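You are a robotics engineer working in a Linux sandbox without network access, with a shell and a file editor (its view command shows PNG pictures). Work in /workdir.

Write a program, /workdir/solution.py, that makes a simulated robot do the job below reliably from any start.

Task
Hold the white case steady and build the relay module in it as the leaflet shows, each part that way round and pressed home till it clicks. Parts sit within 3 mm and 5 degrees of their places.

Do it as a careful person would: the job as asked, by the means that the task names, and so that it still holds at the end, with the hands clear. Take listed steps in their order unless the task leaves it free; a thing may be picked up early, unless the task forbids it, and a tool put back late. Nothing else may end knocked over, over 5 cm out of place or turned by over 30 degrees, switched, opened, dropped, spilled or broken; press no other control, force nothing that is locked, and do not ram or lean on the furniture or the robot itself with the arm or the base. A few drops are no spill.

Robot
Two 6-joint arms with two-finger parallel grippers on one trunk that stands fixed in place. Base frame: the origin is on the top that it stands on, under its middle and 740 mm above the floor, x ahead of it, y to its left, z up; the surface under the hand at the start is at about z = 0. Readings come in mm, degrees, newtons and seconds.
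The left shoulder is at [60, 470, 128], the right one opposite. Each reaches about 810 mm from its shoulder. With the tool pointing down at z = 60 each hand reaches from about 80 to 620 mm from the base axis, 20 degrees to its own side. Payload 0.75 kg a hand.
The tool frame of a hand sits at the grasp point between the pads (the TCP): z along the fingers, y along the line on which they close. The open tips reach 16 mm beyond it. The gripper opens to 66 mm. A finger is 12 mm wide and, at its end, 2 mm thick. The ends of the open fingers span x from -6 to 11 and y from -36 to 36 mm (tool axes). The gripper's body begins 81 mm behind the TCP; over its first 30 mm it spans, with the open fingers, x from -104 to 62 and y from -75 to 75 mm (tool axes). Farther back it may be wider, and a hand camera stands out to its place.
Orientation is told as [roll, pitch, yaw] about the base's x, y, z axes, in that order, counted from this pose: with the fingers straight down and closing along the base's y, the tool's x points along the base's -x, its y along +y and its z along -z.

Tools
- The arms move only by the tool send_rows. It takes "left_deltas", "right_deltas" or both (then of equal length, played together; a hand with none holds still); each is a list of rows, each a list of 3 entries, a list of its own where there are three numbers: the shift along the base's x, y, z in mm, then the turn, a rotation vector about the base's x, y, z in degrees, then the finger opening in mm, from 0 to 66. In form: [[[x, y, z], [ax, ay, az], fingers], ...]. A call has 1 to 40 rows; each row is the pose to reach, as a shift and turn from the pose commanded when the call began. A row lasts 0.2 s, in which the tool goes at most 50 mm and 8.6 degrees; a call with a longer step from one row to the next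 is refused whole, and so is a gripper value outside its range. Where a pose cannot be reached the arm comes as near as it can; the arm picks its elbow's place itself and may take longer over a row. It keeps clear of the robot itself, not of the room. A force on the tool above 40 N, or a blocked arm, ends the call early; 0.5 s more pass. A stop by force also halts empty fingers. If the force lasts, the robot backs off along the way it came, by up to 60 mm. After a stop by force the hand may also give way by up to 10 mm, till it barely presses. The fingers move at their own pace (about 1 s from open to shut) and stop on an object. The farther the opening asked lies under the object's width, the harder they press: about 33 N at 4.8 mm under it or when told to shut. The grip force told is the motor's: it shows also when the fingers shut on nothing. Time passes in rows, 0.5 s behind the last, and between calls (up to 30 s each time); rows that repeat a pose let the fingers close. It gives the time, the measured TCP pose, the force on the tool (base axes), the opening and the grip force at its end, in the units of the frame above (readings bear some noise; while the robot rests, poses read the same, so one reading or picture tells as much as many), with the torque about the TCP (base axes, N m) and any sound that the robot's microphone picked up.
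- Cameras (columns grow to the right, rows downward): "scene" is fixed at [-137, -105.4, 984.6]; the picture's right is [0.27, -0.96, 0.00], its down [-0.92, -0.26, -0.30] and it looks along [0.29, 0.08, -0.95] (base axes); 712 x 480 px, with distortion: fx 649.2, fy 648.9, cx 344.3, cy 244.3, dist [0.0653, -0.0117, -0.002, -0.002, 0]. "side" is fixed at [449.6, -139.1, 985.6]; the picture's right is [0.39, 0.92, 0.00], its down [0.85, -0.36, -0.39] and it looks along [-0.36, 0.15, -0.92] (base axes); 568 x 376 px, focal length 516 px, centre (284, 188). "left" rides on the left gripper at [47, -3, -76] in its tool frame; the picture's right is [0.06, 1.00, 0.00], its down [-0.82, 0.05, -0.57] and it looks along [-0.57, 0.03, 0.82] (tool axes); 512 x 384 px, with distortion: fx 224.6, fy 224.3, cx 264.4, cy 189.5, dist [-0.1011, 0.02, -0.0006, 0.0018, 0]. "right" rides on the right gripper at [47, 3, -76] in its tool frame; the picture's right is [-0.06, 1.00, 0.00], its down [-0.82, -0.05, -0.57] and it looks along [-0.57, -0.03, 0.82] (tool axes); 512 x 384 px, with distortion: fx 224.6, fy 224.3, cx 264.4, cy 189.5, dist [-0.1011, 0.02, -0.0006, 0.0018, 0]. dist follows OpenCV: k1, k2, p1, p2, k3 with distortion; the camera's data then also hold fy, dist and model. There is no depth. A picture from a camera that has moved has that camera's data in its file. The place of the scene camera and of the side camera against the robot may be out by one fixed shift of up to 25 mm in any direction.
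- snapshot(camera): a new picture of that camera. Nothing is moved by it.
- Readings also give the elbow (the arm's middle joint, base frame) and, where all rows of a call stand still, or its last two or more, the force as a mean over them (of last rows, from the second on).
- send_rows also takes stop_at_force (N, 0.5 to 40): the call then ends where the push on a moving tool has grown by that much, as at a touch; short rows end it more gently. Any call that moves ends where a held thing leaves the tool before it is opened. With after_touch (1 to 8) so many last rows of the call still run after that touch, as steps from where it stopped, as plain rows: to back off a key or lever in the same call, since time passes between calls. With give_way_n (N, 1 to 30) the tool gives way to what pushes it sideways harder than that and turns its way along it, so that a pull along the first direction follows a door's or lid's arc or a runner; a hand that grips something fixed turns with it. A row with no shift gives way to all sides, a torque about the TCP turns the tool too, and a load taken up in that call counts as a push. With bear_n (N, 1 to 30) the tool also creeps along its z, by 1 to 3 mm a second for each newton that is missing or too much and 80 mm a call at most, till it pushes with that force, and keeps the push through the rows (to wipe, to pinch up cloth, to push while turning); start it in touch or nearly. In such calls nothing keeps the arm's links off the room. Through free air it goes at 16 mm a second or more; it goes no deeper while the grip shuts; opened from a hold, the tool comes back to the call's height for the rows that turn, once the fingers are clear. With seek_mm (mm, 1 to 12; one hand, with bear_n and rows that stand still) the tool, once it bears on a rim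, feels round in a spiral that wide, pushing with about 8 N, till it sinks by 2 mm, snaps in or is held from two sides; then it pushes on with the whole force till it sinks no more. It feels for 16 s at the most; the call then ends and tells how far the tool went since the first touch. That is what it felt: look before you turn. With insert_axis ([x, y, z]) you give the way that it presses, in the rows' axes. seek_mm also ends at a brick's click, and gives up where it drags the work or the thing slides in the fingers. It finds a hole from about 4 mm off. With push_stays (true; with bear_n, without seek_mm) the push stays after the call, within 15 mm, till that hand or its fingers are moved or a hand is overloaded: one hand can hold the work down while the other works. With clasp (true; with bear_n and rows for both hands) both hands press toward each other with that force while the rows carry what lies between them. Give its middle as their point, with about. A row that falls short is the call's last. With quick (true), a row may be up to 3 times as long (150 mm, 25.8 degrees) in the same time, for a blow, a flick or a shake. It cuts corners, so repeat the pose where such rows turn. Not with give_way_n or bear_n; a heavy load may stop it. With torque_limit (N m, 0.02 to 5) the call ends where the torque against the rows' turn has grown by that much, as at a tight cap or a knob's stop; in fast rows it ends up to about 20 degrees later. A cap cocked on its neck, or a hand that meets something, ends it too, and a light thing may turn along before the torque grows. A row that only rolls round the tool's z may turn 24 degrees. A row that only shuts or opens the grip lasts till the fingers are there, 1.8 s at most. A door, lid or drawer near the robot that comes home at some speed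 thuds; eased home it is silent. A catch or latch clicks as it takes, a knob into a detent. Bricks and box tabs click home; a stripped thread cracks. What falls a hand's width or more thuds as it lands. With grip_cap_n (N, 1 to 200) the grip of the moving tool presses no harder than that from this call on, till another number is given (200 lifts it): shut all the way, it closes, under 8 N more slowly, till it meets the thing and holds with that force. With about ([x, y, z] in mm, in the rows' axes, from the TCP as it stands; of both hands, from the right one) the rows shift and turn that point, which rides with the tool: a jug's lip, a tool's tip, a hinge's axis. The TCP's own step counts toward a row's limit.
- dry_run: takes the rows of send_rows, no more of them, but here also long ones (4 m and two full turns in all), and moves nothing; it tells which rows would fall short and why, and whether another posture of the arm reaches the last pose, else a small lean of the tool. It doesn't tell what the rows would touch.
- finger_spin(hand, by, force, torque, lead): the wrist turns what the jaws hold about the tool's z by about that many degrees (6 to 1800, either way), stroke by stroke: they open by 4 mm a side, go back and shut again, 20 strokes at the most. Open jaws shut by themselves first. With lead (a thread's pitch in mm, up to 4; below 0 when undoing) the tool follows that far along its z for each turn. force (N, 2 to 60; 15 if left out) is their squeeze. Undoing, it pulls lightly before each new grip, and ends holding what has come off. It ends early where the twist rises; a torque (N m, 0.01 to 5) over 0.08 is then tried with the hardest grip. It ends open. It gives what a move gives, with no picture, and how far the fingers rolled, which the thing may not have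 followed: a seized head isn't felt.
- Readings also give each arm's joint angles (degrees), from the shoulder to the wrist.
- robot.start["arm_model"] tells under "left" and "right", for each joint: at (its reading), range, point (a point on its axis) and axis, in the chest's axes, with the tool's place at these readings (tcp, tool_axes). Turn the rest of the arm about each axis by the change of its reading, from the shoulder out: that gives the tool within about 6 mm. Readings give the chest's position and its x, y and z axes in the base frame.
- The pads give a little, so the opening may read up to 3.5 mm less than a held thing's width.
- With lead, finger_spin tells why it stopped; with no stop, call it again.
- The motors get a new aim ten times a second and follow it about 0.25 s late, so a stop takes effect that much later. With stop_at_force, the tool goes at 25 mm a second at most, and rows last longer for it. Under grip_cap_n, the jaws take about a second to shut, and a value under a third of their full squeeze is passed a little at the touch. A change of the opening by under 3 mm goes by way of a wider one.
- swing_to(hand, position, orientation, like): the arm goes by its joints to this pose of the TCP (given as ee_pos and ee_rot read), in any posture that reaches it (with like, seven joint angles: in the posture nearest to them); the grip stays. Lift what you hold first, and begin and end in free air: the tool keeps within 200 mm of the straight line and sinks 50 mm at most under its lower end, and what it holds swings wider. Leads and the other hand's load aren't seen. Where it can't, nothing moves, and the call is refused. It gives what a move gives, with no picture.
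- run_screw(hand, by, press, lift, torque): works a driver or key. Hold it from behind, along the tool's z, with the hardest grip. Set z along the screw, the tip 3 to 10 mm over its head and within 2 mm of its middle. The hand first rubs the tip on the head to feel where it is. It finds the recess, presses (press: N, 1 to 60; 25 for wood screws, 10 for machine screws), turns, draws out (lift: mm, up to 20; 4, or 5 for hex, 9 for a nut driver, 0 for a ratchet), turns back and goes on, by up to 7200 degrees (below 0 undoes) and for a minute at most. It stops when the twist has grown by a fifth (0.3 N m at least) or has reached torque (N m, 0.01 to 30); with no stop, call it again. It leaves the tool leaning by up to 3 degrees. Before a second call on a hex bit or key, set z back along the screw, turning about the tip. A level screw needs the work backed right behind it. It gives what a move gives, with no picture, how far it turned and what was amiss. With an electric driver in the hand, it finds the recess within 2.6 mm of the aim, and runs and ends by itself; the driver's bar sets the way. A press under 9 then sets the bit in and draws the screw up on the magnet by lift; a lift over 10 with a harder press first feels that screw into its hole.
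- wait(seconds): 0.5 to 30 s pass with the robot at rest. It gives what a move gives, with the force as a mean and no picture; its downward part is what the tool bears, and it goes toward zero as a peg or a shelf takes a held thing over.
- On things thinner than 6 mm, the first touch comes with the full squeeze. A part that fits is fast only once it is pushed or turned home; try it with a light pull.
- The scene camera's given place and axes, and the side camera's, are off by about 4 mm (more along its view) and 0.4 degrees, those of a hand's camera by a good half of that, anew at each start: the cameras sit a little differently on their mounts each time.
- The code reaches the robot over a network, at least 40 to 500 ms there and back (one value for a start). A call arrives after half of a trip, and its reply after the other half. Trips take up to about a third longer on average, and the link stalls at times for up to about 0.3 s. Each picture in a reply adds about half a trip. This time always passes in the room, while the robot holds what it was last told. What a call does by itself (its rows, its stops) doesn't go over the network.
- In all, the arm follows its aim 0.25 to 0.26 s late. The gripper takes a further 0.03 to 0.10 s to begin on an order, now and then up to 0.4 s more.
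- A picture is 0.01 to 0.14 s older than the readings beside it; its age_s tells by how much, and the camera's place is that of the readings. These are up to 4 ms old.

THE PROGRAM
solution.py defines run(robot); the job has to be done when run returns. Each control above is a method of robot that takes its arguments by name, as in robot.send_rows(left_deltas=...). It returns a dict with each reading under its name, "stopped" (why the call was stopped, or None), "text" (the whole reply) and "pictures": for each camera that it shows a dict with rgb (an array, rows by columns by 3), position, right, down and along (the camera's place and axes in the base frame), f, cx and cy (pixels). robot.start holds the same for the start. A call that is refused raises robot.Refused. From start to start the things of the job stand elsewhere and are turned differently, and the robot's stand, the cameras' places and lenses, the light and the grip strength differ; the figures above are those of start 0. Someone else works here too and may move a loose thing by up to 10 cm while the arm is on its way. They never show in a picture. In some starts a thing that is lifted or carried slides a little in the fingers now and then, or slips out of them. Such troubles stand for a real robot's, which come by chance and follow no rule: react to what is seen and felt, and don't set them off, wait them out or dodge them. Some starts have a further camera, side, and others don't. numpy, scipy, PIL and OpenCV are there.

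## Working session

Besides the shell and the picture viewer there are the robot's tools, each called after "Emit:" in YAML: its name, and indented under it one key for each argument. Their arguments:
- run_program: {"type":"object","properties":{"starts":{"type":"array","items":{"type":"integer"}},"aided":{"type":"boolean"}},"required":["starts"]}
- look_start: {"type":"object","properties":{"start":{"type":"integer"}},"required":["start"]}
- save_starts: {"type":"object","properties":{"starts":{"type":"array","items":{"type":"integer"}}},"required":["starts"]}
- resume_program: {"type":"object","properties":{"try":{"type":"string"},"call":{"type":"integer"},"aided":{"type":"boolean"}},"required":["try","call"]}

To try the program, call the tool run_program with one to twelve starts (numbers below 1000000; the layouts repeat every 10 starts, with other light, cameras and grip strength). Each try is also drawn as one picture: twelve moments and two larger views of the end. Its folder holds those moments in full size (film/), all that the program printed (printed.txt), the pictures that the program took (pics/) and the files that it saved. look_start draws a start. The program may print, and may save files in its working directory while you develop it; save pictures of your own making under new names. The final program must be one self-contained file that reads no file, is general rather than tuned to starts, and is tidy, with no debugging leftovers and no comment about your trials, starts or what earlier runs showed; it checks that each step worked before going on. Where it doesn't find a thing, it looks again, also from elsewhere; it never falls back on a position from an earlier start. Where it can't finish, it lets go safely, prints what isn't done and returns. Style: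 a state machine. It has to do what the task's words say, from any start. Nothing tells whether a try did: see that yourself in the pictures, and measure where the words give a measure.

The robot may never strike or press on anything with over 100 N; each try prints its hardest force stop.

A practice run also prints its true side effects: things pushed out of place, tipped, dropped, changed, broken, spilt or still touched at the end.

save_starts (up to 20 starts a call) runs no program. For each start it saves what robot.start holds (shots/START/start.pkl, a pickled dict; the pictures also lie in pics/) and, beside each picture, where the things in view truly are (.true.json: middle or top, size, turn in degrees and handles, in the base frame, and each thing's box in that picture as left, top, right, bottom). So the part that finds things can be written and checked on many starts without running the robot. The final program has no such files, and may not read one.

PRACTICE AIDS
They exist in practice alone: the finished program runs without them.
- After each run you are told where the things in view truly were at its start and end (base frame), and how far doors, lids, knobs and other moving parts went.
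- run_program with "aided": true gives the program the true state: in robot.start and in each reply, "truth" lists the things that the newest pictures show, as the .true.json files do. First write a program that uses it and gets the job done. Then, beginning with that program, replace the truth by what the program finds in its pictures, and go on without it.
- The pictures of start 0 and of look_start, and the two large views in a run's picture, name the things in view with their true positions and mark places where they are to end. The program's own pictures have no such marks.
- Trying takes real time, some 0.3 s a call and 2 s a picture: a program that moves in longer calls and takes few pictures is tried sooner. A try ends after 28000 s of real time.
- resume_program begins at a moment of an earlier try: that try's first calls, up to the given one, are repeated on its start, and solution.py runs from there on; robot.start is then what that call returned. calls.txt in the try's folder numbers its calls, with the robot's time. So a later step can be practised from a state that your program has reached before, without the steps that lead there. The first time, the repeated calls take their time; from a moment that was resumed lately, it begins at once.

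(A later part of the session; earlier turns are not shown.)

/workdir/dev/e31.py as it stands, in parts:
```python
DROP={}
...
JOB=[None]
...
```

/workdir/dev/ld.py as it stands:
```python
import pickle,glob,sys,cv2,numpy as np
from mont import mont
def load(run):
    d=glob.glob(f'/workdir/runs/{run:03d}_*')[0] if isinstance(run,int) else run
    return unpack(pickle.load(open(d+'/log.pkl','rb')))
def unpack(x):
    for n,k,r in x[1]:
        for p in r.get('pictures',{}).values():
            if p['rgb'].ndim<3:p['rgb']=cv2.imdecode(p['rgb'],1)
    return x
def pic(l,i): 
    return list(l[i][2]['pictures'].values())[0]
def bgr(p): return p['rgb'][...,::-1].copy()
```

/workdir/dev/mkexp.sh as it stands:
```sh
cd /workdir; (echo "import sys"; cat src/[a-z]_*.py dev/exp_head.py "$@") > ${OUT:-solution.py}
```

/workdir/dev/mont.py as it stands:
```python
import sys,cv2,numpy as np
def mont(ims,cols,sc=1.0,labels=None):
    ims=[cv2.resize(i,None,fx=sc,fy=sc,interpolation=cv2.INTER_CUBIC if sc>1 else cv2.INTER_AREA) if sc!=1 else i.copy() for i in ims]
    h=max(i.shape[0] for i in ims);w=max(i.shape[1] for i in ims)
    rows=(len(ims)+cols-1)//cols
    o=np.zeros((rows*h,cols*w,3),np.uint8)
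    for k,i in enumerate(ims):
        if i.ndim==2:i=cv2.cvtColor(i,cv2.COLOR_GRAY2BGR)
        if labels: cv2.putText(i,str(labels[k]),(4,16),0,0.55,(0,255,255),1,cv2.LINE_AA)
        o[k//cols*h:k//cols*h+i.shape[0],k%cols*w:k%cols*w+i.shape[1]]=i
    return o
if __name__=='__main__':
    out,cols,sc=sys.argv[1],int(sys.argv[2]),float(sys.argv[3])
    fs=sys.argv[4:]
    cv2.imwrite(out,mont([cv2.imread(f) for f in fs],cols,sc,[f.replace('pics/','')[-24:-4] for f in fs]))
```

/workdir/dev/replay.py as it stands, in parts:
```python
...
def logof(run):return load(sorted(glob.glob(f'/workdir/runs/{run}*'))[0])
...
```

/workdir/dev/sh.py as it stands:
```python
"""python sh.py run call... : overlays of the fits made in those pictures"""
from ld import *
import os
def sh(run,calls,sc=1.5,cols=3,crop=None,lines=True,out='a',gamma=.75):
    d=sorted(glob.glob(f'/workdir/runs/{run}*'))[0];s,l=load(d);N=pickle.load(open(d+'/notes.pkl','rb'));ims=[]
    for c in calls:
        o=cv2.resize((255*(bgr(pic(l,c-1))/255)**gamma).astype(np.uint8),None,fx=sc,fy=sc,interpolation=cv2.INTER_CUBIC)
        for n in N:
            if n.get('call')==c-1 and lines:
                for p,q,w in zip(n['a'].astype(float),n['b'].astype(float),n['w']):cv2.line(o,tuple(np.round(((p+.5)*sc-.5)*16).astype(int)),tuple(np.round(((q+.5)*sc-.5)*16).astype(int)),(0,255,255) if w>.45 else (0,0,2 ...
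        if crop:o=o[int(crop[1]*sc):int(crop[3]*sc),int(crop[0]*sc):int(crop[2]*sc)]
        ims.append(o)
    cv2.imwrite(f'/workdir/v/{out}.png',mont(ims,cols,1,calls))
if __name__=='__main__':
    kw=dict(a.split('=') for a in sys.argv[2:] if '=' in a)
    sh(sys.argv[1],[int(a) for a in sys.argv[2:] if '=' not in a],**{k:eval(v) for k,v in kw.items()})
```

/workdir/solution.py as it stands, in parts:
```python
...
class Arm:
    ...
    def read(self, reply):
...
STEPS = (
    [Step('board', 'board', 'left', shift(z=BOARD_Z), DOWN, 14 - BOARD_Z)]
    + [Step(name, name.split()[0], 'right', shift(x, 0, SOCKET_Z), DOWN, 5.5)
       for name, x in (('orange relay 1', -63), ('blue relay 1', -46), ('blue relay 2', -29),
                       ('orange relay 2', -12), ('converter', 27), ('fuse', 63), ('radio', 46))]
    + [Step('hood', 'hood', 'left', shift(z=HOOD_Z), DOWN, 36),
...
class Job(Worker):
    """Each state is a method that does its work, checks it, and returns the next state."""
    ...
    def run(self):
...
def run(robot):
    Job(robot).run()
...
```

Emit:
resume_program:
  try: "051_start78"
  call: 385

```text
start 78: the program ran to its end; ended at 1172 s after 194 calls; force stops 0; side effects: rm case is still touched; picture: runs/055_start78/film.png
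truly, at the start (base frame, mm): white module case middle [174.0, -5.0, 7.0], turned -90.0 degrees; green relay board middle [61.0, 297.0, 28.0], turned -71.0 degrees; orange relay middle [262.0, -177.0, 21.0], turned -87.0 degrees; blue relay middle [268.0, -272.0, 21.0], turned -87.0 degrees; blue relay middle [265.0, -224.0, 21.0], turned -87.0 degrees; orange relay middle [271.0, -320.0, 21.0], turned -87.0 degrees; silver converter module middle [204.0, -220.0, 20.0], turned -87.0 degrees; red radio module middle [202.0, -176.0, 22.0], turned -87.0 degrees; yellow fuse middle [207.0, -258.0, 19.0], turned -87.0 degrees; grey module hood middle [193.0, 270.0, 24.0], turned -103.0 degrees; black display middle [210.0, -318.0, 15.0], turned -87.0 degrees; green terminal plug middle [-9.0, -127.0, 7.0], turned -65.0 degrees; green terminal plug middle [79.0, -178.0, 7.0], turned -126.0 degrees; green terminal plug middle [18.0, -224.0, 7.0], turned 79.0 degrees; green terminal plug middle [4.0, -292.0, 7.0], turned 78.0 degrees; leaflet middle [486.0, 7.0, 133.0], turned -79.0 degrees
truly, at the end (base frame, mm): white module case middle [183.0, -8.0, 8.0], turned -92.0 degrees; green relay board middle [183.0, -8.0, 25.0], turned -92.0 degrees; orange relay middle [184.0, 55.0, 29.0], turned -92.0 degrees; blue relay middle [184.0, 21.0, 29.0], turned -93.0 degrees; blue relay middle [184.0, 38.0, 29.0], turned -91.0 degrees; orange relay middle [183.0, 4.0, 29.0], turned -92.0 degrees; silver converter module middle [182.0, -35.0, 28.0], turned -92.0 degrees; red radio module middle [182.0, -55.0, 29.0], turned -92.0 degrees; yellow fuse middle [181.0, -71.0, 26.0], turned -91.0 degrees; grey module hood middle [193.0, 270.0, 24.0], turned -103.0 degrees;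 black display middle [209.0, -320.0, 15.0], turned -87.0 degrees; green terminal plug middle [-9.0, -127.0, 7.0], turned -65.0 degrees; green terminal plug middle [79.0, -178.0, 7.0], turned -126.0 degrees; green terminal plug middle [18.0, -224.0, 7.0], turned 79.0 degrees; green terminal plug middle [4.0, -292.0, 7.0], turned 78.0 degrees; parts holder middle [238.0, -252.0, 6.0], turned -87.0 degrees
hunt 8 radio [ 186. -104.] (1, 'board', array([181.9, -96.4,  19.9])) []
righting radio 1 right 16 y0p-0 [  90.  -280.     0.     0.     0.    91.6] 0s
hunt 36 radio [  93.2 -279.6] (1, None, array([  89.5, -278.3,    5.9])) []
righting radio 1 right 16 y0p40 [  95.1 -282.9   16.   -23.1  -87.8  -23.1] 0s
STAND_UP: the radio is not where it was
hunt 56 radio [  34.4 -322. ] (2, None, array([  33.6, -319.9,    5.9])) []
righting radio 2 right 13 y0p8 [  90.  -280.     0.     0.     0.    89.4] 4s
hunt 98 radio [  92.4 -280. ] (2, None, array([  91.2, -279. ,    5.9])) []
righting radio 2 right 9 y0p45 [  84.7 -282.7   16.  -112.2  -27.  -112.2] 0s
hunt 126 radio [  94.4 -280. ] (0, None, array([  91. , -277.3,   16. ])) []
Not done: hood, display, front left plug, front right plug, back right plug, back left plug
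8 0
real 285s cpu 73s
```

```bash
cd /workdir/dev; awk '/hunt 36/{f=1} f{print; n++} n>22{exit}' ../runs/055_start78/trace.txt | cut -c1-200; timeout 100 python - <<'E'
from ld import *
import glob
s,l=load(glob.glob('/workdir/runs/055_start78')[0])
for i in range(36,50):
    n,k,r=l[i];print(i+1,n,r.get('right_ee_pos'),r.get('right_ee_rot'),r.get('right_opening'),r.get('right_contact_force'),r.get('stopped'),r.get('heard'))
E
```

```text
hunt 36 radio [  93.2 -279.6] (1, None, array([  89.5, -278.3,    5.9])) []
 chart [ 0.5  0.3  0.4  0.1  0.7  3.   0.4 -0.3  0.4 -0.8  2.2  0.2] [-13.4   8.5  -4.6] [('tray', 227, -250, -87), ('case', 169, -6, -91), ('hood', 189, 269, -104), ('leaflet', 478, 8, -79), ('radio'
CK 421 (36) CHOOSE radio 76s
  plan 14 take 15 radio y180p-18 hold 15 y0p-28 x (-89.3, 0)
CK 421 (36) STAND_UP radio 76s
righting radio 1 right 16 y0p40 [  95.1 -282.9   16.   -23.1  -87.8  -23.1] 0s
   rate 39 right radio q 0.65 sup 0.83 at [  89. -278.    1.] 91 tilt 1.2
   see 41 radio sup 0.00 n 67 [ 0.  0.  0. -0. -0.  0.] tilt 1.2 z 0.7
   see 41 radio sup 0.00 n 67 [ 0.  0.  0. -0. -0.  0.] tilt 1.2 z 0.7
   rate 41 right radio q 0.19 sup 0.30 at [  37. -317.    4.] 111 tilt 0.6
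STAND_UP: the radio is not where it was
CK 426 (41) RECOVER radio 81s
CK 432 (47) CHOOSE radio 85s
  plan 14 take 15 radio y180p-18 hold 15 y0p-28 x (-89.3, 0)
CK 432 (47) FIND radio 85s
   rate 54 right radio q 0.14 sup 0.33 at [  28. -321.   -4.] 1 tilt 0.2
   rate 54 right radio q 0.08 sup 0.34 at [  34. -322.   -4.] 91 tilt 0.1
   rate 54 right radio q 0.14 sup 0.43 at [  28. -320.   -4.] -178 tilt 0.2
   rate 54 right radio q 0.11 sup 0.41 at [  34. -322.   -7.] -89 tilt 1.9
   rate 54 right radio q 0.82 sup 0.95 at [  33. -320.   -3.] 90 tilt 0.6
   rate 54 right radio q 0.49 sup 0.64 at [  34. -321.    1.] 180 tilt 0.0
   rate 54 right radio q 0.61 sup 0.72 at [  33. -314.   -1.] -90 tilt 0.3
   rate 54 right radio q 0.49 sup 0.67 at [  34. -321.    2.] -0 tilt 1.3
37 send_rows [235.4, -283.5, 230.2] [1.0, -1.9, 44.6] 65.8 [-4.1, -3.4, -4.1] None None
38 send_rows [89.0, -226.0, 62.6] [0.6, 37.3, 89.9] 65.8 [0.6, 0.5, 3.0] None None
39 snapshot None None None None None None
40 send_rows [87.5, -260.6, 26.3] [0.9, 36.8, 90.9] 45.8 [0.3, 7.4, -2.5] None None
41 snapshot None None None None None None
42 wait [87.5, -261.1, 26.2] [0.9, 36.8, 90.8] 45.8 [0.7, 5.4, -2.7] None None
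43 send_rows [87.5, -261.0, 26.2] [0.9, 36.8, 90.8] 45.8 [0.0, 5.6, -2.5] None None
44 send_rows [87.5, -261.1, 26.2] [0.9, 36.8, 90.8] 45.8 [0.7, 5.8, -2.3] None None
45 send_rows [87.5, -261.2, 26.3] [1.2, 36.8, 91.0] 45.8 [-0.1, -1.3, -2.1] None None
46 send_rows [87.5, -261.0, 26.4] [1.2, 36.8, 91.0] 59.8 [0.2, -0.5, -1.1] None None
47 send_rows [87.3, -260.7, 76.8] [1.1, 36.6, 90.9] 59.8 [0.6, -0.3, -6.1] None None
48 send_rows [233.4, -283.8, 232.3] [0.7, -2.1, 45.3] 65.8 [-1.1, 0.8, -4.2] None None
49 snapshot None None None None None None
50 snapshot None None None None None None
```

```bash
cd /workdir; cp -r src old/src_12; cat > dev/e33.py <<'E'
def drops(r):
    rng=np.random.default_rng(int(r.start['left_ee_pos'][0]*10))
    for k in [rng.choice([0,8,8,5,7,9,2]),rng.choice([10,11,12,13])]:DROP[STEPS[k].name]=rng.uniform(20,130)
    print(DROP)
def main(r):
    job=JOB[0]=Job(r);drops(r)
    if int(r.start['left_ee_pos'][0])%2:job.link.fixed_cameras=['scene'];print('no side')
    job.run()
E
sh dev/mkexp.sh dev/e31.py dev/e33.py; python -c "import ast;ast.parse(open('solution.py').read())"
```

```text
(no output)
```

Emit:
run_program:
  starts: [90,91,92,93,94,95,96,97,98,99]

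```text
start 90: the program ran to its end; ended at 8 s after 8 calls; force stops 0; side effects: none; picture: runs/056_start90/film.png
truly, at the start (base frame, mm): white module case middle [167.0, 38.0, 7.0], turned -64.0 degrees; green relay board middle [55.0, 281.0, 28.0], turned -89.0 degrees; orange relay middle [203.0, -155.0, 21.0], turned -76.0 degrees; blue relay middle [226.0, -248.0, 21.0], turned -76.0 degrees; blue relay middle [215.0, -201.0, 21.0], turned -76.0 degrees; orange relay middle [238.0, -295.0, 21.0], turned -76.0 degrees; silver converter module middle [155.0, -208.0, 20.0], turned -76.0 degrees; red radio module middle [144.0, -165.0, 22.0], turned -76.0 degrees; yellow fuse middle [164.0, -245.0, 19.0], turned -76.0 degrees; grey module hood middle [224.0, 262.0, 24.0], turned -103.0 degrees; black display middle [178.0, -303.0, 15.0], turned -76.0 degrees; green terminal plug middle [-67.0, -113.0, 7.0], turned -80.0 degrees; green terminal plug middle [64.0, -202.0, 7.0], turned -64.0 degrees; green terminal plug middle [-2.0, -259.0, 7.0], turned 53.0 degrees; green terminal plug middle [-30.0, -343.0, 7.0], turned 121.0 degrees; leaflet middle [384.0, 120.0, 133.0], turned -90.0 degrees
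truly, at the end (base frame, mm): white module case middle [167.0, 38.0, 7.0], turned -64.0 degrees; green relay board middle [55.0, 281.0, 28.0], turned -89.0 degrees; orange relay middle [203.0, -155.0, 21.0], turned -76.0 degrees; blue relay middle [226.0, -248.0, 21.0], turned -76.0 degrees; blue relay middle [215.0, -201.0, 21.0], turned -76.0 degrees; orange relay middle [238.0, -295.0, 21.0], turned -76.0 degrees; silver converter module middle [155.0, -208.0, 20.0], turned -76.0 degrees; red radio module middle [144.0, -165.0, 22.0], turned -76.0 degrees; yellow fuse middle [164.0, -245.0, 19.0], turned -76.0 degrees; grey module hood middle [224.0, 262.0, 24.0], turned -103.0 degrees; black display middle [178.0, -303.0, 15.0], turned -76.0 degrees; green terminal plug middle [-67.0, -113.0, 7.0], turned -80.0 degrees; green terminal plug middle [64.0, -202.0, 7.0], turned -64.0 degrees; green terminal plug middle [-2.0, -259.0, 7.0], turned 53.0 degrees; green terminal plug middle [-30.0, -343.0, 7.0], turned 121.0 degrees; parts holder middle [194.0, -231.0, 6.0], turned -76.0 degrees
{'blue relay 1': 52.95981396315177, 'back left plug': 25.15680694379674}
Traceback (most recent call last):
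.  File "solution.py", line 1655, in search
.    guesses = candidates(self.colours(view), self.group(thing), shift(z=thing.floor), middle, reach, yaws, count)
.  File "solution.py", line 669, in candidates
.    scores = np.array([swept(seen_at(spots.mean(axis=0), yaw, 80), spots, yaw) for yaw in yaws])
.                             ~~~~~~~^^^^^^^^^^^^^^^^^^^^^^^^^^^^^
.  File "solution.py", line 660, in seen_at
.    return pattern_of(group, apply(inverse(upright(*spot, yaw)), eye), 0, points)
.  File "solution.py", line 643, in pattern_of
.    picks = np.concatenate(picks)
.ValueError: need at least one array to concatenate
.
real 8s cpu 1s

start 91: the program ran to its end; ended at 1492 s after 1367 calls; force stops 0; side effects: none; picture: runs/056_start91/film.png
truly, at the start (base frame, mm): white module case middle [111.0, 19.0, 7.0], turned -93.0 degrees; green relay board middle [9.0, 252.0, 28.0], turned -63.0 degrees; orange relay middle [268.0, -165.0, 21.0], turned -114.0 degrees; blue relay middle [230.0, -253.0, 21.0], turned -114.0 degrees; blue relay middle [249.0, -209.0, 21.0], turned -114.0 degrees; orange relay middle [210.0, -297.0, 21.0], turned -114.0 degrees; silver converter module middle [197.0, -178.0, 20.0], turned -114.0 degrees; red radio module middle [215.0, -138.0, 22.0], turned -114.0 degrees; yellow fuse middle [182.0, -213.0, 19.0], turned -114.0 degrees; grey module hood middle [244.0, 174.0, 24.0], turned -58.0 degrees; black display middle [158.0, -268.0, 15.0], turned -114.0 degrees; green terminal plug middle [90.0, -140.0, 7.0], turned -64.0 degrees; green terminal plug middle [62.0, -232.0, 7.0], turned -96.0 degrees; green terminal plug middle [-9.0, -142.0, 7.0], turned 118.0 degrees; green terminal plug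 middle [65.0, -286.0, 7.0], turned 66.0 degrees; leaflet middle [455.0, -50.0, 133.0], turned -87.0 degrees
truly, at the end (base frame, mm): white module case middle [132.0, 16.0, 7.0], turned -94.0 degrees; green relay board middle [132.0, 16.0, 24.0], turned -94.0 degrees; orange relay middle [136.0, 79.0, 28.0], turned -94.0 degrees; blue relay middle [134.0, 45.0, 28.0], turned -94.0 degrees; blue relay middle [135.0, 62.0, 28.0], turned -94.0 degrees; orange relay middle [132.0, 28.0, 28.0], turned -94.0 degrees; silver converter module middle [130.0, -11.0, 27.0], turned -94.0 degrees; red radio module middle [129.0, -29.0, 29.0], turned -94.0 degrees; yellow fuse middle [128.0, -46.0, 26.0], turned -94.0 degrees; grey module hood middle [132.0, 16.0, 34.0], turned -94.0 degrees; black display middle [129.0, -19.0, 61.0], turned -94.0 degrees; green terminal plug middle [182.0, 49.0, 22.0], turned 86.0 degrees; green terminal plug middle [86.0, 56.0, 22.0], turned -95.0 degrees; green terminal plug middle [177.0, -23.0, 22.0], turned 86.0 degrees; green terminal plug middle [82.0, -16.0, 22.0], turned -94.0 degrees; parts holder middle [213.0, -220.0, 6.0], turned -114.0 degrees
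{'radio': 82.9731159490261, 'back right plug': 57.96471400933919}
no side
ALIGN: dropped
hunt 309 radio [194.8 -79.2] (2, None, array([193.9, -79.4,   5.9])) []
righting radio 2 left 16 y180p-50 [ 43.4 125.2  16.  -42.9 -82.4 -42.9] 0s
hunt 338 radio [ 40.8 130. ] (0, None, array([ 43.5, 129.3,  16. ])) []
PICK: the right arm cannot reach its goal
PICK: the right arm cannot reach its goal
ALIGN: dropped
hunt 1220 plug 3 [  -4.8 -166.4] (0, None, array([  -2.2, -165.3,    6.4])) []
The module is built.
real 1858s cpu 111s

start 92: the program ran to its end; ended at 15 s after 10 calls; force stops 0; side effects: none; picture: runs/056_start92/film.png
truly, at the start (base frame, mm): white module case middle [181.0, 22.0, 7.0], turned -56.0 degrees; green relay board middle [48.0, 278.0, 28.0], turned -118.0 degrees; orange relay middle [315.0, -244.0, 21.0], turned -125.0 degrees; blue relay middle [261.0, -323.0, 21.0], turned -125.0 degrees; blue relay middle [288.0, -283.0, 21.0], turned -125.0 degrees; orange relay middle [233.0, -362.0, 21.0], turned -125.0 degrees; silver converter module middle [243.0, -243.0, 20.0], turned -125.0 degrees; red radio module middle [268.0, -206.0, 22.0], turned -125.0 degrees; yellow fuse middle [222.0, -274.0, 19.0], turned -125.0 degrees; grey module hood middle [224.0, 274.0, 24.0], turned -69.0 degrees; black display middle [187.0, -323.0, 15.0], turned -125.0 degrees; green terminal plug middle [102.0, -156.0, 7.0], turned -121.0 degrees; green terminal plug middle [33.0, -155.0, 7.0], turned -121.0 degrees; green terminal plug middle [66.0, -216.0, 7.0], turned 101.0 degrees; green terminal plug middle [56.0, -278.0, 7.0], turned 55.0 degrees; leaflet middle [465.0, 107.0, 133.0], turned -106.0 degrees
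truly, at the end (base frame, mm): white module case middle [181.0, 22.0, 7.0], turned -56.0 degrees; green relay board middle [48.0, 278.0, 28.0], turned -118.0 degrees; orange relay middle [315.0, -244.0, 21.0], turned -125.0 degrees; blue relay middle [261.0, -323.0, 21.0], turned -125.0 degrees; blue relay middle [288.0, -283.0, 21.0], turned -125.0 degrees; orange relay middle [233.0, -362.0, 21.0], turned -125.0 degrees; silver converter module middle [243.0, -243.0, 20.0], turned -125.0 degrees; red radio module middle [268.0, -206.0, 22.0], turned -125.0 degrees; yellow fuse middle [222.0, -274.0, 19.0], turned -125.0 degrees; grey module hood middle [224.0, 274.0, 24.0], turned -69.0 degrees; black display middle [187.0, -323.0, 15.0], turned -125.0 degrees; green terminal plug middle [102.0, -156.0, 7.0], turned -121.0 degrees; green terminal plug middle [33.0, -155.0, 7.0], turned -121.0 degrees; green terminal plug middle [66.0, -216.0, 7.0], turned 101.0 degrees; green terminal plug middle [56.0, -278.0, 7.0], turned 55.0 degrees; parts holder middle [251.0, -287.0, 6.0], turned -125.0 degrees
{'hood': 65.9048934061021, 'front left plug': 92.55023344696627}
Traceback (most recent call last):
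.  File "solution.py", line 1639, in rate_all_ways
.    rivals = [self.rate(view, thing, level @ turn(z=angle)) for angle in LOOKALIKES.get(thing.kind, (180,))]
.              ~~~~~~~~~^^^^^^^^^^^^^^^^^^^^^^^^^^^^^^^^^^^^
.  File "solution.py", line 2714, in rate
.    f=_rate(job,view,thing,guess)
.  File "solution.py", line 1629, in rate
.    pattern = pattern_of(self.group(thing), inverse(found.pose)[:3, 3], -thing.floor, 400)
.  File "solution.py", line 626, in pattern_of
.    near = cv2.dilate(hit.reshape(xs.shape).astype(np.uint8), np.ones((2 * rim + 1,) * 2, np.uint8)).ravel() > 0
.           ~~~~~~~~~~^^^^^^^^^^^^^^^^^^^^^^^^^^^^^^^^^^^^^^^^^^^^^^^^^^^^^^^^^^^^^^^^^^^^^^^^^^^^^^^
.cv2.error: OpenCV(4.12.0) /io/opencv/modules/imgproc/src/morph.dispatch.cpp:1037: error: (-215:Assertion failed) !src.empty() in function 'dilate'
.
.
real 29s cpu 6s

start 93: the program ran to its end; ended at 1780 s after 1299 calls; force stops 0; side effects: none; picture: runs/056_start93/film.png
truly, at the start (base frame, mm): white module case middle [194.0, 22.0, 7.0], turned -101.0 degrees; green relay board middle [45.0, 249.0, 28.0], turned -95.0 degrees; orange relay middle [246.0, -148.0, 21.0], turned -68.0 degrees; blue relay middle [282.0, -238.0, 21.0], turned -68.0 degrees; blue relay middle [264.0, -193.0, 21.0], turned -68.0 degrees; orange relay middle [300.0, -282.0, 21.0], turned -68.0 degrees; silver converter module middle [205.0, -208.0, 20.0], turned -68.0 degrees; red radio module middle [189.0, -167.0, 22.0], turned -68.0 degrees; yellow fuse middle [220.0, -243.0, 19.0], turned -68.0 degrees; grey module hood middle [197.0, 290.0, 24.0], turned -122.0 degrees; black display middle [242.0, -299.0, 15.0], turned -68.0 degrees; green terminal plug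 middle [96.0, -48.0, 7.0], turned -71.0 degrees; green terminal plug middle [64.0, -191.0, 7.0], turned -108.0 degrees; green terminal plug middle [26.0, -252.0, 7.0], turned 74.0 degrees; green terminal plug middle [122.0, -367.0, 7.0], turned 80.0 degrees; leaflet middle [491.0, 94.0, 133.0], turned -93.0 degrees
truly, at the end (base frame, mm): white module case middle [200.0, 2.0, 7.0], turned -111.0 degrees; green relay board middle [200.0, 2.0, 24.0], turned -111.0 degrees; grey module hood middle [200.0, 2.0, 34.0], turned -111.0 degrees; black display middle [188.0, -32.0, 61.0], turned -110.0 degrees; green terminal plug middle [232.0, -49.0, 22.0], turned 69.0 degrees; green terminal plug middle [168.0, 53.0, 22.0], turned -111.0 degrees; green terminal plug middle [143.0, -15.0, 22.0], turned -110.0 degrees; green terminal plug middle [258.0, 19.0, 22.0], turned 71.0 degrees; parts holder middle [248.0, -226.0, 6.0], turned -68.0 degrees; plate rest middle [45.0, 249.0, 6.0], turned -95.0 degrees; leaflet middle [491.0, 94.0, 133.0], turned -93.0 degrees; carton of rail clips middle [570.0, 455.0, 28.0], turned -86.0 degrees; carton of type plates middle [580.0, -395.0, 25.0], turned -95.0 degrees
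{'radio': 125.00680249903249, 'front left plug': 78.60109548499842}
ALIGN: dropped
hunt 282 radio [219.2 -98.4] (1, None, array([224.1, -93.6,   5.9])) []
righting radio 1 right 7 y180p-50 [  95.7 -128.5   16.    11.5  -89.5   11.5] 0s
hunt 315 radio [  83.6 -141.6] (0, None, array([  90.9, -130.6,   16. ])) []
ALIGN: dropped
hunt 585 plug 1 [  66.  -194.8] (1, None, array([  69.6, -188.5,   11. ])) []
righting plug 1 1 right 16 y0p40 [  81.6 -172.9    6.4  103.9  -38.2  103.9] 3s
hunt 623 plug 1 [  88.  -183.2] (5, None, array([  91.6, -179.7,    6.4])) []
righting plug 1 5 right 16 y0p40 [  96.3 -181.3   12.9   -9.   -89.7   -9. ] 0s
hunt 653 plug 1 [  86.8 -184.8] (3, None, array([  91.1, -179.3,   12.9])) []
righting plug 1 3 right 12 y0p40 [ 102.7 -182.5    6.4   -8.8  -89.7   -8.8] 0s
STAND_UP: the plug 1 has moved
righting plug 1 3 right 16 y180p-50 [ 102.7 -182.3    6.4   -8.2  -89.7   -8.2] 0s
STAND_UP: the plug 1 has moved
righting plug 1 3 right 16 y0p36 [ 102.7 -182.4    6.4   -8.2  -89.7   -8.2] 0s
STAND_UP: the plug 1 has moved
righting plug 1 3 right 12 y180p-54 [  77.3 -177.7    6.4  121.8  -11.2  121.8] 0s
STAND_UP: the plug 1 has moved
righting plug 1 3 right 15 y180p-45 [ 102.2 -175.6    6.4   15.5  -89.    15.5] 0s
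hunt 715 plug 1 [  84.  -187.2] (0, None, array([  90.9, -179.6,    6.4])) []
The module is built.
real 2009s cpu 168s

start 94: the program ran to its end; ended at 1206 s after 874 calls; force stops 0; side effects: none; picture: runs/056_start94/film.png
truly, at the start (base frame, mm): white module case middle [156.0, 26.0, 7.0], turned -56.0 degrees; green relay board middle [-6.0, 260.0, 28.0], turned -69.0 degrees; orange relay middle [210.0, -179.0, 21.0], turned -79.0 degrees; blue relay middle [228.0, -273.0, 21.0], turned -79.0 degrees; blue relay middle [219.0, -226.0, 21.0], turned -79.0 degrees; orange relay middle [237.0, -320.0, 21.0], turned -79.0 degrees; silver converter module middle [158.0, -230.0, 20.0], turned -79.0 degrees; red radio module middle [150.0, -186.0, 22.0], turned -79.0 degrees; yellow fuse middle [165.0, -267.0, 19.0], turned -79.0 degrees; grey module hood middle [216.0, 321.0, 24.0], turned -109.0 degrees; black display middle [177.0, -326.0, 15.0], turned -79.0 degrees; green terminal plug middle [-14.0, -90.0, 7.0], turned -114.0 degrees; green terminal plug middle [20.0, -154.0, 7.0], turned -116.0 degrees; green terminal plug middle [-40.0, -235.0, 7.0], turned 71.0 degrees; green terminal plug middle [8.0, -229.0, 7.0], turned 117.0 degrees; leaflet middle [420.0, 60.0, 133.0], turned -97.0 degrees
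truly, at the end (base frame, mm): white module case middle [159.0, 18.0, 7.0], turned -61.0 degrees; green relay board middle [159.0, 18.0, 24.0], turned -61.0 degrees; orange relay middle [128.0, 73.0, 28.0], turned -61.0 degrees; blue relay middle [145.0, 43.0, 28.0], turned -61.0 degrees; blue relay middle [136.0, 58.0, 28.0], turned -61.0 degrees; orange relay middle [153.0, 28.0, 28.0], turned -61.0 degrees; silver converter module middle [172.0, -6.0, 27.0], turned -61.0 degrees; red radio module middle [181.0, -22.0, 30.0], turned -61.0 degrees; yellow fuse middle [190.0, -37.0, 26.0], turned -61.0 degrees; grey module hood middle [159.0, 18.0, 34.0], turned -61.0 degrees; black display middle [177.0, -13.0, 61.0], turned -61.0 degrees; green terminal plug middle [183.0, 73.0, 22.0], turned 119.0 degrees; green terminal plug middle [218.0, 10.0, 22.0], turned 119.0 degrees; green terminal plug middle [135.0, -37.0, 22.0], turned -61.0 degrees; green terminal plug middle [100.0, 26.0, 22.0], turned -61.0 degrees; parts holder middle [195.0, -256.0, 6.0], turned -79.0 degrees
{'hood': 108.3697701953514, 'front left plug': 71.32406225092322}
no side
ALIGN: dropped
ALIGN: dropped
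hunt 477 plug 2 [  10.4 -213.2] (0, None, array([   9.9, -213.8,    6.4])) []
The module is built.
real 1612s cpu 96s

start 95: the program ran to its end; ended at 1494 s after 933 calls; force stops 0; side effects: none; picture: runs/056_start95/film.png
truly, at the start (base frame, mm): white module case middle [142.0, 18.0, 7.0], turned -109.0 degrees; green relay board middle [17.0, 268.0, 28.0], turned -78.0 degrees; orange relay middle [209.0, -173.0, 21.0], turned -99.0 degrees; blue relay middle [195.0, -268.0, 21.0], turned -99.0 degrees; blue relay middle [202.0, -220.0, 21.0], turned -99.0 degrees; orange relay middle [187.0, -315.0, 21.0], turned -99.0 degrees; silver converter module middle [144.0, -203.0, 20.0], turned -99.0 degrees; red radio module middle [151.0, -160.0, 22.0], turned -99.0 degrees; yellow fuse middle [138.0, -241.0, 19.0], turned -99.0 degrees; grey module hood middle [150.0, 275.0, 24.0], turned -103.0 degrees; black display middle [129.0, -300.0, 15.0], turned -99.0 degrees; green terminal plug middle [-26.0, -162.0, 7.0], turned -80.0 degrees; green terminal plug middle [17.0, -161.0, 7.0], turned -89.0 degrees; green terminal plug middle [-23.0, -214.0, 7.0], turned 75.0 degrees; green terminal plug middle [25.0, -211.0, 7.0], turned 109.0 degrees; leaflet middle [388.0, 60.0, 133.0], turned -82.0 degrees
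truly, at the end (base frame, mm): white module case middle [154.0, 43.0, 7.0], turned -109.0 degrees; green relay board middle [154.0, 43.0, 24.0], turned -109.0 degrees; grey module hood middle [154.0, 43.0, 34.0], turned -109.0 degrees; black display middle [142.0, 10.0, 61.0], turned -109.0 degrees; green terminal plug middle [121.0, 93.0, 22.0], turned -109.0 degrees; green terminal plug middle [98.0, 25.0, 22.0], turned -109.0 degrees; green terminal plug middle [-23.0, -214.0, 7.0], turned 75.0 degrees; green terminal plug middle [85.0, -130.0, 13.0], turned 104.0 degrees; parts holder middle [171.0, -244.0, 6.0], turned -100.0 degrees; leaflet middle [388.0, 60.0, 133.0], turned -82.0 degrees; plate rest middle [17.0, 268.0, 6.0], turned -78.0 degrees; carton of rail clips middle [520.0, 455.0, 28.0], turned -86.0 degrees; carton of type plates middle [530.0, -395.0, 25.0], turned -95.0 degrees
{'display': 39.45768779954385, 'back right plug': 109.02246261010629}
ALIGN: dropped
hunt 386 display [ 141.  -282.1] (0, 'tray', array([ 133.8, -286. ,   21.4])) []
ALIGN: the plug 1 would not line up
ALIGN: dropped
hunt 742 plug 3 [211.2 -26. ] (5, None, array([211.9, -26.1,   6.4])) []
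righting plug 3 5 right 14 y0p-18 [  90.  -130.     0.    -0.    -0.  -139.4] 0s
hunt 771 plug 3 [  86. -134.] (5, None, array([  90.6, -130. ,    6.4])) []
righting plug 3 5 right 16 y180p-50 [  96.3 -128.6   12.9    9.8  -89.6    9.8] 0s
hunt 798 plug 3 [  84.  -135.2] (3, None, array([  88.8, -127.8,   12.9])) []
righting plug 3 3 right 15 y0p36 [ 102.6 -127.     6.4   10.4  -89.6   10.4] 0s
STAND_UP: the plug 3 has moved
righting plug 3 3 right 16 y180p-50 [ 102.6 -127.1    6.4   10.3  -89.6   10.3] 2s
STAND_UP: the plug 3 has moved
righting plug 3 3 right 9 y0p40 [ 102.6 -127.     6.4   10.4  -89.6   10.4] 0s
STAND_UP: the plug 3 has moved
righting plug 3 3 right 12 y180p-54 [  77.4 -132.9    6.4 -120.3  -13.9 -120.3] 2s
STAND_UP: the plug 3 has moved
righting plug 3 3 right 16 y0p-0 [  90.  -130.     0.    -0.    -0.  -166.8] 1s
hunt 886 plug 3 [  86.4 -138.8] (3, None, array([  91.7, -130.4,   12.9])) []
righting plug 3 3 right 16 y0p-0 [  90.  -130.     0.    -0.    -0.  -165.2] 0s
hunt 915 plug 3 [  88. -136.] (3, None, array([  90.1, -132.4,   12.9])) []
righting plug 3 3 right 15 y180p-45 [ 102.4 -126.3    6.4   13.1  -89.3   13.1] 0s
STAND_UP: the plug 3 has moved
righting plug 3 3 right 16 y0p-0 [  40.  -230.     0.     0.     0.    75.6] 5s
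STAND_UP: the plug 3 has moved
Not done: back right plug, back left plug
real 1717s cpu 157s

start 96: the program ran to its end; ended at 1243 s after 931 calls; force stops 0; side effects: none; picture: runs/056_start96/film.png
truly, at the start (base frame, mm): white module case middle [187.0, 30.0, 7.0], turned -67.0 degrees; green relay board middle [-15.0, 231.0, 28.0], turned -110.0 degrees; orange relay middle [266.0, -163.0, 21.0], turned -88.0 degrees; blue relay middle [269.0, -259.0, 21.0], turned -88.0 degrees; blue relay middle [267.0, -211.0, 21.0], turned -88.0 degrees; orange relay middle [270.0, -307.0, 21.0], turned -88.0 degrees; silver converter module middle [207.0, -205.0, 20.0], turned -88.0 degrees; red radio module middle [206.0, -161.0, 22.0], turned -88.0 degrees; yellow fuse middle [208.0, -243.0, 19.0], turned -88.0 degrees; grey module hood middle [196.0, 259.0, 24.0], turned -121.0 degrees; black display middle [210.0, -303.0, 15.0], turned -88.0 degrees; green terminal plug middle [89.0, -126.0, 7.0], turned -95.0 degrees; green terminal plug middle [42.0, -226.0, 7.0], turned -57.0 degrees; green terminal plug middle [7.0, -300.0, 7.0], turned 81.0 degrees; green terminal plug middle [-43.0, -245.0, 7.0], turned 82.0 degrees; leaflet middle [445.0, -12.0, 133.0], turned -97.0 degrees
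truly, at the end (base frame, mm): white module case middle [192.0, -5.0, 7.0], turned -85.0 degrees; green relay board middle [192.0, -5.0, 24.0], turned -85.0 degrees; orange relay middle [187.0, 57.0, 28.0], turned -85.0 degrees; blue relay middle [190.0, 23.0, 28.0], turned -85.0 degrees; blue relay middle [189.0, 40.0, 28.0], turned -85.0 degrees; orange relay middle [191.0, 7.0, 28.0], turned -85.0 degrees; silver converter module middle [194.0, -32.0, 27.0], turned -85.0 degrees; red radio module middle [196.0, -51.0, 29.0], turned -85.0 degrees; yellow fuse middle [197.0, -68.0, 26.0], turned -85.0 degrees; grey module hood middle [192.0, -5.0, 34.0], turned -85.0 degrees; black display middle [195.0, -41.0, 61.0], turned -85.0 degrees; green terminal plug middle [141.0, 26.0, 22.0], turned -86.0 degrees; green terminal plug middle [243.0, -37.0, 22.0], turned 95.0 degrees; green terminal plug middle [148.0, -46.0, 22.0], turned -84.0 degrees; green terminal plug middle [237.0, 35.0, 22.0], turned 95.0 degrees; parts holder middle [236.0, -240.0, 6.0], turned -88.0 degrees
{'radio': 76.43274947314822, 'back left plug': 89.34233345700528}
no side
ALIGN: dropped
hunt 263 radio [203.2 -98. ] (2, None, array([205.9, -98.6,   5.9])) []
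righting radio 2 right 16 y0p-0 [  90.  -280.     0.     0.     0.   108.1] 0s
hunt 290 radio [  88.8 -278.4] (2, None, array([  89.1, -281.2,    5.9])) []
righting radio 2 right 16 y0p40 [  84.4 -282.    16.  -116.6  -20.2 -116.6] 0s
hunt 317 radio [  87.2 -280. ] (0, None, array([  90. , -281.6,   16. ])) []
PRESS: the plug 2 did not click home
ALIGN: dropped
hunt 863 plug 3 [ -17.6 -217.2] (0, None, array([ -16.6, -219.2,    6.4])) []
The module is built.
real 1538s cpu 102s

start 97: the program ran to its end; ended at 1454 s after 1156 calls; force stops 0; side effects: none; picture: runs/056_start97/film.png
truly, at the start (base frame, mm): white module case middle [186.0, 52.0, 7.0], turned -104.0 degrees; green relay board middle [55.0, 269.0, 28.0], turned -105.0 degrees; orange relay middle [228.0, -158.0, 21.0], turned -93.0 degrees; blue relay middle [223.0, -254.0, 21.0], turned -93.0 degrees; blue relay middle [225.0, -206.0, 21.0], turned -93.0 degrees; orange relay middle [220.0, -302.0, 21.0], turned -93.0 degrees; silver converter module middle [166.0, -195.0, 20.0], turned -93.0 degrees; red radio module middle [168.0, -151.0, 22.0], turned -93.0 degrees; yellow fuse middle [164.0, -233.0, 19.0], turned -93.0 degrees; grey module hood middle [215.0, 304.0, 24.0], turned -112.0 degrees; black display middle [161.0, -293.0, 15.0], turned -93.0 degrees; green terminal plug middle [73.0, -49.0, 7.0], turned -82.0 degrees; green terminal plug middle [55.0, -133.0, 7.0], turned -63.0 degrees; green terminal plug middle [72.0, -283.0, 7.0], turned 78.0 degrees; green terminal plug middle [69.0, -201.0, 7.0], turned 122.0 degrees; leaflet middle [431.0, 11.0, 133.0], turned -105.0 degrees
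truly, at the end (base frame, mm): white module case middle [172.0, 52.0, 7.0], turned -112.0 degrees; green relay board middle [172.0, 52.0, 24.0], turned -112.0 degrees; orange relay middle [195.0, 111.0, 28.0], turned -112.0 degrees; blue relay middle [183.0, 79.0, 29.0], turned -111.0 degrees; blue relay middle [189.0, 96.0, 29.0], turned -112.0 degrees; orange relay middle [176.0, 63.0, 28.0], turned -112.0 degrees; silver converter module middle [161.0, 28.0, 28.0], turned -112.0 degrees; red radio module middle [154.0, 10.0, 29.0], turned -112.0 degrees; yellow fuse middle [148.0, -6.0, 26.0], turned -112.0 degrees; grey module hood middle [172.0, 52.0, 34.0], turned -112.0 degrees; black display middle [158.0, 19.0, 61.0], turned -112.0 degrees; green terminal plug middle [229.0, 68.0, 22.0], turned 68.0 degrees; green terminal plug middle [114.0, 37.0, 22.0], turned -112.0 degrees; green terminal plug middle [202.0, 1.0, 22.0], turned 68.0 degrees; green terminal plug middle [141.0, 104.0, 22.0], turned -112.0 degrees; parts holder middle [196.0, -228.0, 6.0], turned -93.0 degrees
{'board': 28.795580479124524, 'back right plug': 74.03231290346739}
no side
ALIGN: dropped
RELAY: the left arm was held up: out of reach
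ALIGN: dropped
hunt 846 plug 4 [314.8  34. ] (4, None, array([314.8,  32.6,  12.9])) []
righting plug 4 4 left 15 y180p-18 [290.  130.    0.    0.    0.   70.7] 0s
hunt 873 plug 4 [289.2 132. ] (4, None, array([291. , 130.9,  12.9])) []
righting plug 4 4 left 16 y0p40 [292.2 117.3   6.4 -62.  -73.6 -62. ] 0s
STAND_UP: swing_to was refused: it found no way there; nothing moved
righting plug 4 4 left 13 y180p-50 [286.6 217.5   6.4 -80.4 -61.3 -80.4] 0s
hunt 926 plug 4 [288.8 228. ] (0, None, array([291.1, 229.8,   6.4])) []
The module is built.
real 1792s cpu 105s

start 98: the program ran to its end; ended at 1108 s after 942 calls; force stops 0; side effects: none; picture: runs/056_start98/film.png
truly, at the start (base frame, mm): white module case middle [174.0, -5.0, 7.0], turned -90.0 degrees; green relay board middle [61.0, 297.0, 28.0], turned -71.0 degrees; orange relay middle [262.0, -177.0, 21.0], turned -87.0 degrees; blue relay middle [268.0, -272.0, 21.0], turned -87.0 degrees; blue relay middle [265.0, -224.0, 21.0], turned -87.0 degrees; orange relay middle [271.0, -320.0, 21.0], turned -87.0 degrees; silver converter module middle [204.0, -220.0, 20.0], turned -87.0 degrees; red radio module middle [202.0, -176.0, 22.0], turned -87.0 degrees; yellow fuse middle [207.0, -258.0, 19.0], turned -87.0 degrees; grey module hood middle [193.0, 270.0, 24.0], turned -103.0 degrees; black display middle [210.0, -318.0, 15.0], turned -87.0 degrees; green terminal plug middle [-9.0, -127.0, 7.0], turned -65.0 degrees; green terminal plug middle [79.0, -178.0, 7.0], turned -126.0 degrees; green terminal plug middle [18.0, -224.0, 7.0], turned 79.0 degrees; green terminal plug middle [4.0, -292.0, 7.0], turned 78.0 degrees; leaflet middle [486.0, 7.0, 133.0], turned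 -79.0 degrees
truly, at the end (base frame, mm): white module case middle [204.0, 2.0, 7.0], turned -111.0 degrees; green relay board middle [204.0, 2.0, 24.0], turned -111.0 degrees; grey module hood middle [204.0, 2.0, 34.0], turned -111.0 degrees; black display middle [191.0, -32.0, 61.0], turned -111.0 degrees; green terminal plug middle [262.0, 18.0, 22.0], turned 69.0 degrees; green terminal plug middle [236.0, -49.0, 22.0], turned 69.0 degrees; green terminal plug middle [173.0, 53.0, 22.0], turned -111.0 degrees; green terminal plug middle [147.0, -14.0, 22.0], turned -110.0 degrees; parts holder middle [236.0, -250.0, 6.0], turned -87.0 degrees; plate rest middle [61.0, 298.0, 6.0], turned -71.0 degrees; carton of rail clips middle [570.0, 455.0, 28.0], turned -86.0 degrees; leaflet middle [486.0, 7.0, 133.0], turned -79.0 degrees; carton of type plates middle [580.0, -395.0, 25.0], turned -95.0 degrees
{'hood': 65.9048934061021, 'front left plug': 92.55023344696627}
ALIGN: dropped
ALIGN: dropped
hunt 476 plug 1 [-11.2 -83.2] (0, None, array([-10.7, -81.6,   6.4])) []
RELAY: the plug 4 has moved
The module is built.
real 1520s cpu 91s

start 99: the program ran to its end; ended at 1729 s after 990 calls; force stops 0; side effects: none; picture: runs/056_start99/film.png
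truly, at the start (base frame, mm): white module case middle [162.0, 31.0, 7.0], turned -122.0 degrees; green relay board middle [50.0, 249.0, 28.0], turned -98.0 degrees; orange relay middle [267.0, -208.0, 21.0], turned -99.0 degrees; blue relay middle [251.0, -302.0, 21.0], turned -99.0 degrees; blue relay middle [259.0, -255.0, 21.0], turned -99.0 degrees; orange relay middle [244.0, -350.0, 21.0], turned -99.0 degrees; silver converter module middle [201.0, -237.0, 20.0], turned -99.0 degrees; red radio module middle [208.0, -194.0, 22.0], turned -99.0 degrees; yellow fuse middle [195.0, -275.0, 19.0], turned -99.0 degrees; grey module hood middle [276.0, 300.0, 24.0], turned -79.0 degrees; black display middle [185.0, -334.0, 15.0], turned -99.0 degrees; green terminal plug middle [93.0, -120.0, 7.0], turned -98.0 degrees; green terminal plug middle [153.0, -136.0, 7.0], turned -73.0 degrees; green terminal plug middle [123.0, -206.0, 7.0], turned 103.0 degrees; green terminal plug middle [90.0, -254.0, 7.0], turned 70.0 degrees; leaflet middle [511.0, 85.0, 133.0], turned -87.0 degrees
truly, at the end (base frame, mm): white module case middle [173.0, 46.0, 7.0], turned -113.0 degrees; green relay board middle [173.0, 46.0, 24.0], turned -113.0 degrees; grey module hood middle [173.0, 46.0, 34.0], turned -113.0 degrees; black display middle [158.0, 13.0, 61.0], turned -113.0 degrees; green terminal plug middle [143.0, 99.0, 22.0], turned -113.0 degrees; green terminal plug middle [114.0, 32.0, 22.0], turned -113.0 degrees; green terminal plug middle [202.0, -6.0, 22.0], turned 67.0 degrees; green terminal plug middle [231.0, 61.0, 22.0], turned 68.0 degrees; parts holder middle [224.0, -279.0, 6.0], turned -101.0 degrees; plate rest middle [50.0, 249.0, 6.0],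 turned -98.0 degrees; leaflet middle [511.0, 85.0, 133.0], turned -87.0 degrees; carton of rail clips middle [570.0, 455.0, 28.0], turned -86.0 degrees; carton of type plates middle [580.0, -395.0, 25.0], turned -95.0 degrees
{'display': 101.87097725129247, 'front right plug': 108.30170789593255}
ALIGN: dropped
hunt 401 display [ 199.6 -245.1] (0, 'tray', array([ 205.5, -247.5,   21.4])) []
ALIGN: dropped
hunt 642 plug 2 [121.2 -22. ] (5, None, array([125. , -21.2,   6.4])) []
righting plug 2 5 right 16 y0p-0 [ 140.  -130.     0.    -0.    -0.  -178.9] 3s
hunt 681 plug 2 [ 142.8 -139.2] (5, None, array([ 139.6, -131.9,    6.4])) []
righting plug 2 5 right 16 y180p-50 [ 146.4 -129.8   12.9    1.4  -90.     1.4] 1s
hunt 714 plug 2 [ 142.8 -135.6] (3, None, array([ 140.1, -129.6,   12.9])) []
righting plug 2 3 right 16 y180p-50 [ 152.9 -129.4    6.4    2.2  -90.     2.2] 2s
STAND_UP: the plug 2 has moved
righting plug 2 3 right 10 y0p40 [ 152.9 -129.4    6.4    2.1  -90.     2.1] 0s
hunt 761 plug 2 [ 142.8 -136.8] (0, None, array([ 139.9, -128.7,    6.4])) []
The module is built.
real 2060s cpu 140s
```

```bash
cd /workdir; OUT=/tmp/lib.py sh dev/mkexp.sh; cd dev; cat > q.py <<'E'
from replay import *
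import replay
for run in('056_start90','056_start92'):
    s,l=logof(run)
    for i,(n,k,r) in enumerate(l):
        if n=='snapshot':p=r['pictures'][k['camera']];print(run,i+1,k,p['position'],p['along'],p['f'])
E
timeout 100 python q.py; tail -22 ../runs/056_start92/trace.txt | head -8; timeout 100 python sh.py 056_start90 7 8 sc=1.3 cols=2 lines=False
```

```text
056_start90 3 {'camera': 'left'} [248.6 331.5 288.1] [ 0.4 -0.4 -0.8] 224.6
056_start90 6 {'camera': 'right'} [ 193.4 -321.2  302.8] [ 0.4  0.4 -0.8] 224.6
056_start90 7 {'camera': 'scene'} [-112.4 -113.7  986.3] [ 0.3  0.1 -1. ] 614.7
056_start90 8 {'camera': 'side'} [ 407.1 -793.7  300.2] [-0.4  0.9 -0.2] 516.5
056_start92 3 {'camera': 'left'} [248.1 332.7 289.5] [ 0.4 -0.4 -0.8] 224.6
056_start92 6 {'camera': 'right'} [ 194.4 -320.5  304. ] [ 0.4  0.4 -0.8] 224.6
056_start92 7 {'camera': 'scene'} [-485.2 -552.9  301.7] [ 0.8  0.6 -0.2] 649.2
056_start92 8 {'camera': 'side'} [ 413.1 -774.6  502.6] [-0.3  0.8 -0.5] 465.0
056_start92 10 {'camera': 'right'} [ 205.3 -332.6  248.3] [ 0.4  0.3 -0.9] 224.6
   rate 10 scene case q 0.51 sup 0.71 at [210.  24.  -4.] 108 tilt 5.9
   rate 10 scene case q 0.46 sup 0.72 at [211.  25.  -4.] -72 tilt 6.0
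   rate 10 scene case q 0.33 sup 0.62 at [213.   7.  -1.] -28 tilt 9.5
   rate 10 scene case q 0.37 sup 0.65 at [209.  11.  -1.] 151 tilt 9.8
   rate 10 scene case q 0.35 sup 0.64 at [209.  12.  -1.] -29 tilt 9.4
   rate 10 scene case q 0.44 sup 0.59 at [213.   9.  -0.] 11 tilt 7.6
   rate 10 scene case q 0.50 sup 0.63 at [215.   8.  10.] -169 tilt 14.4
Traceback (most recent call last):
```

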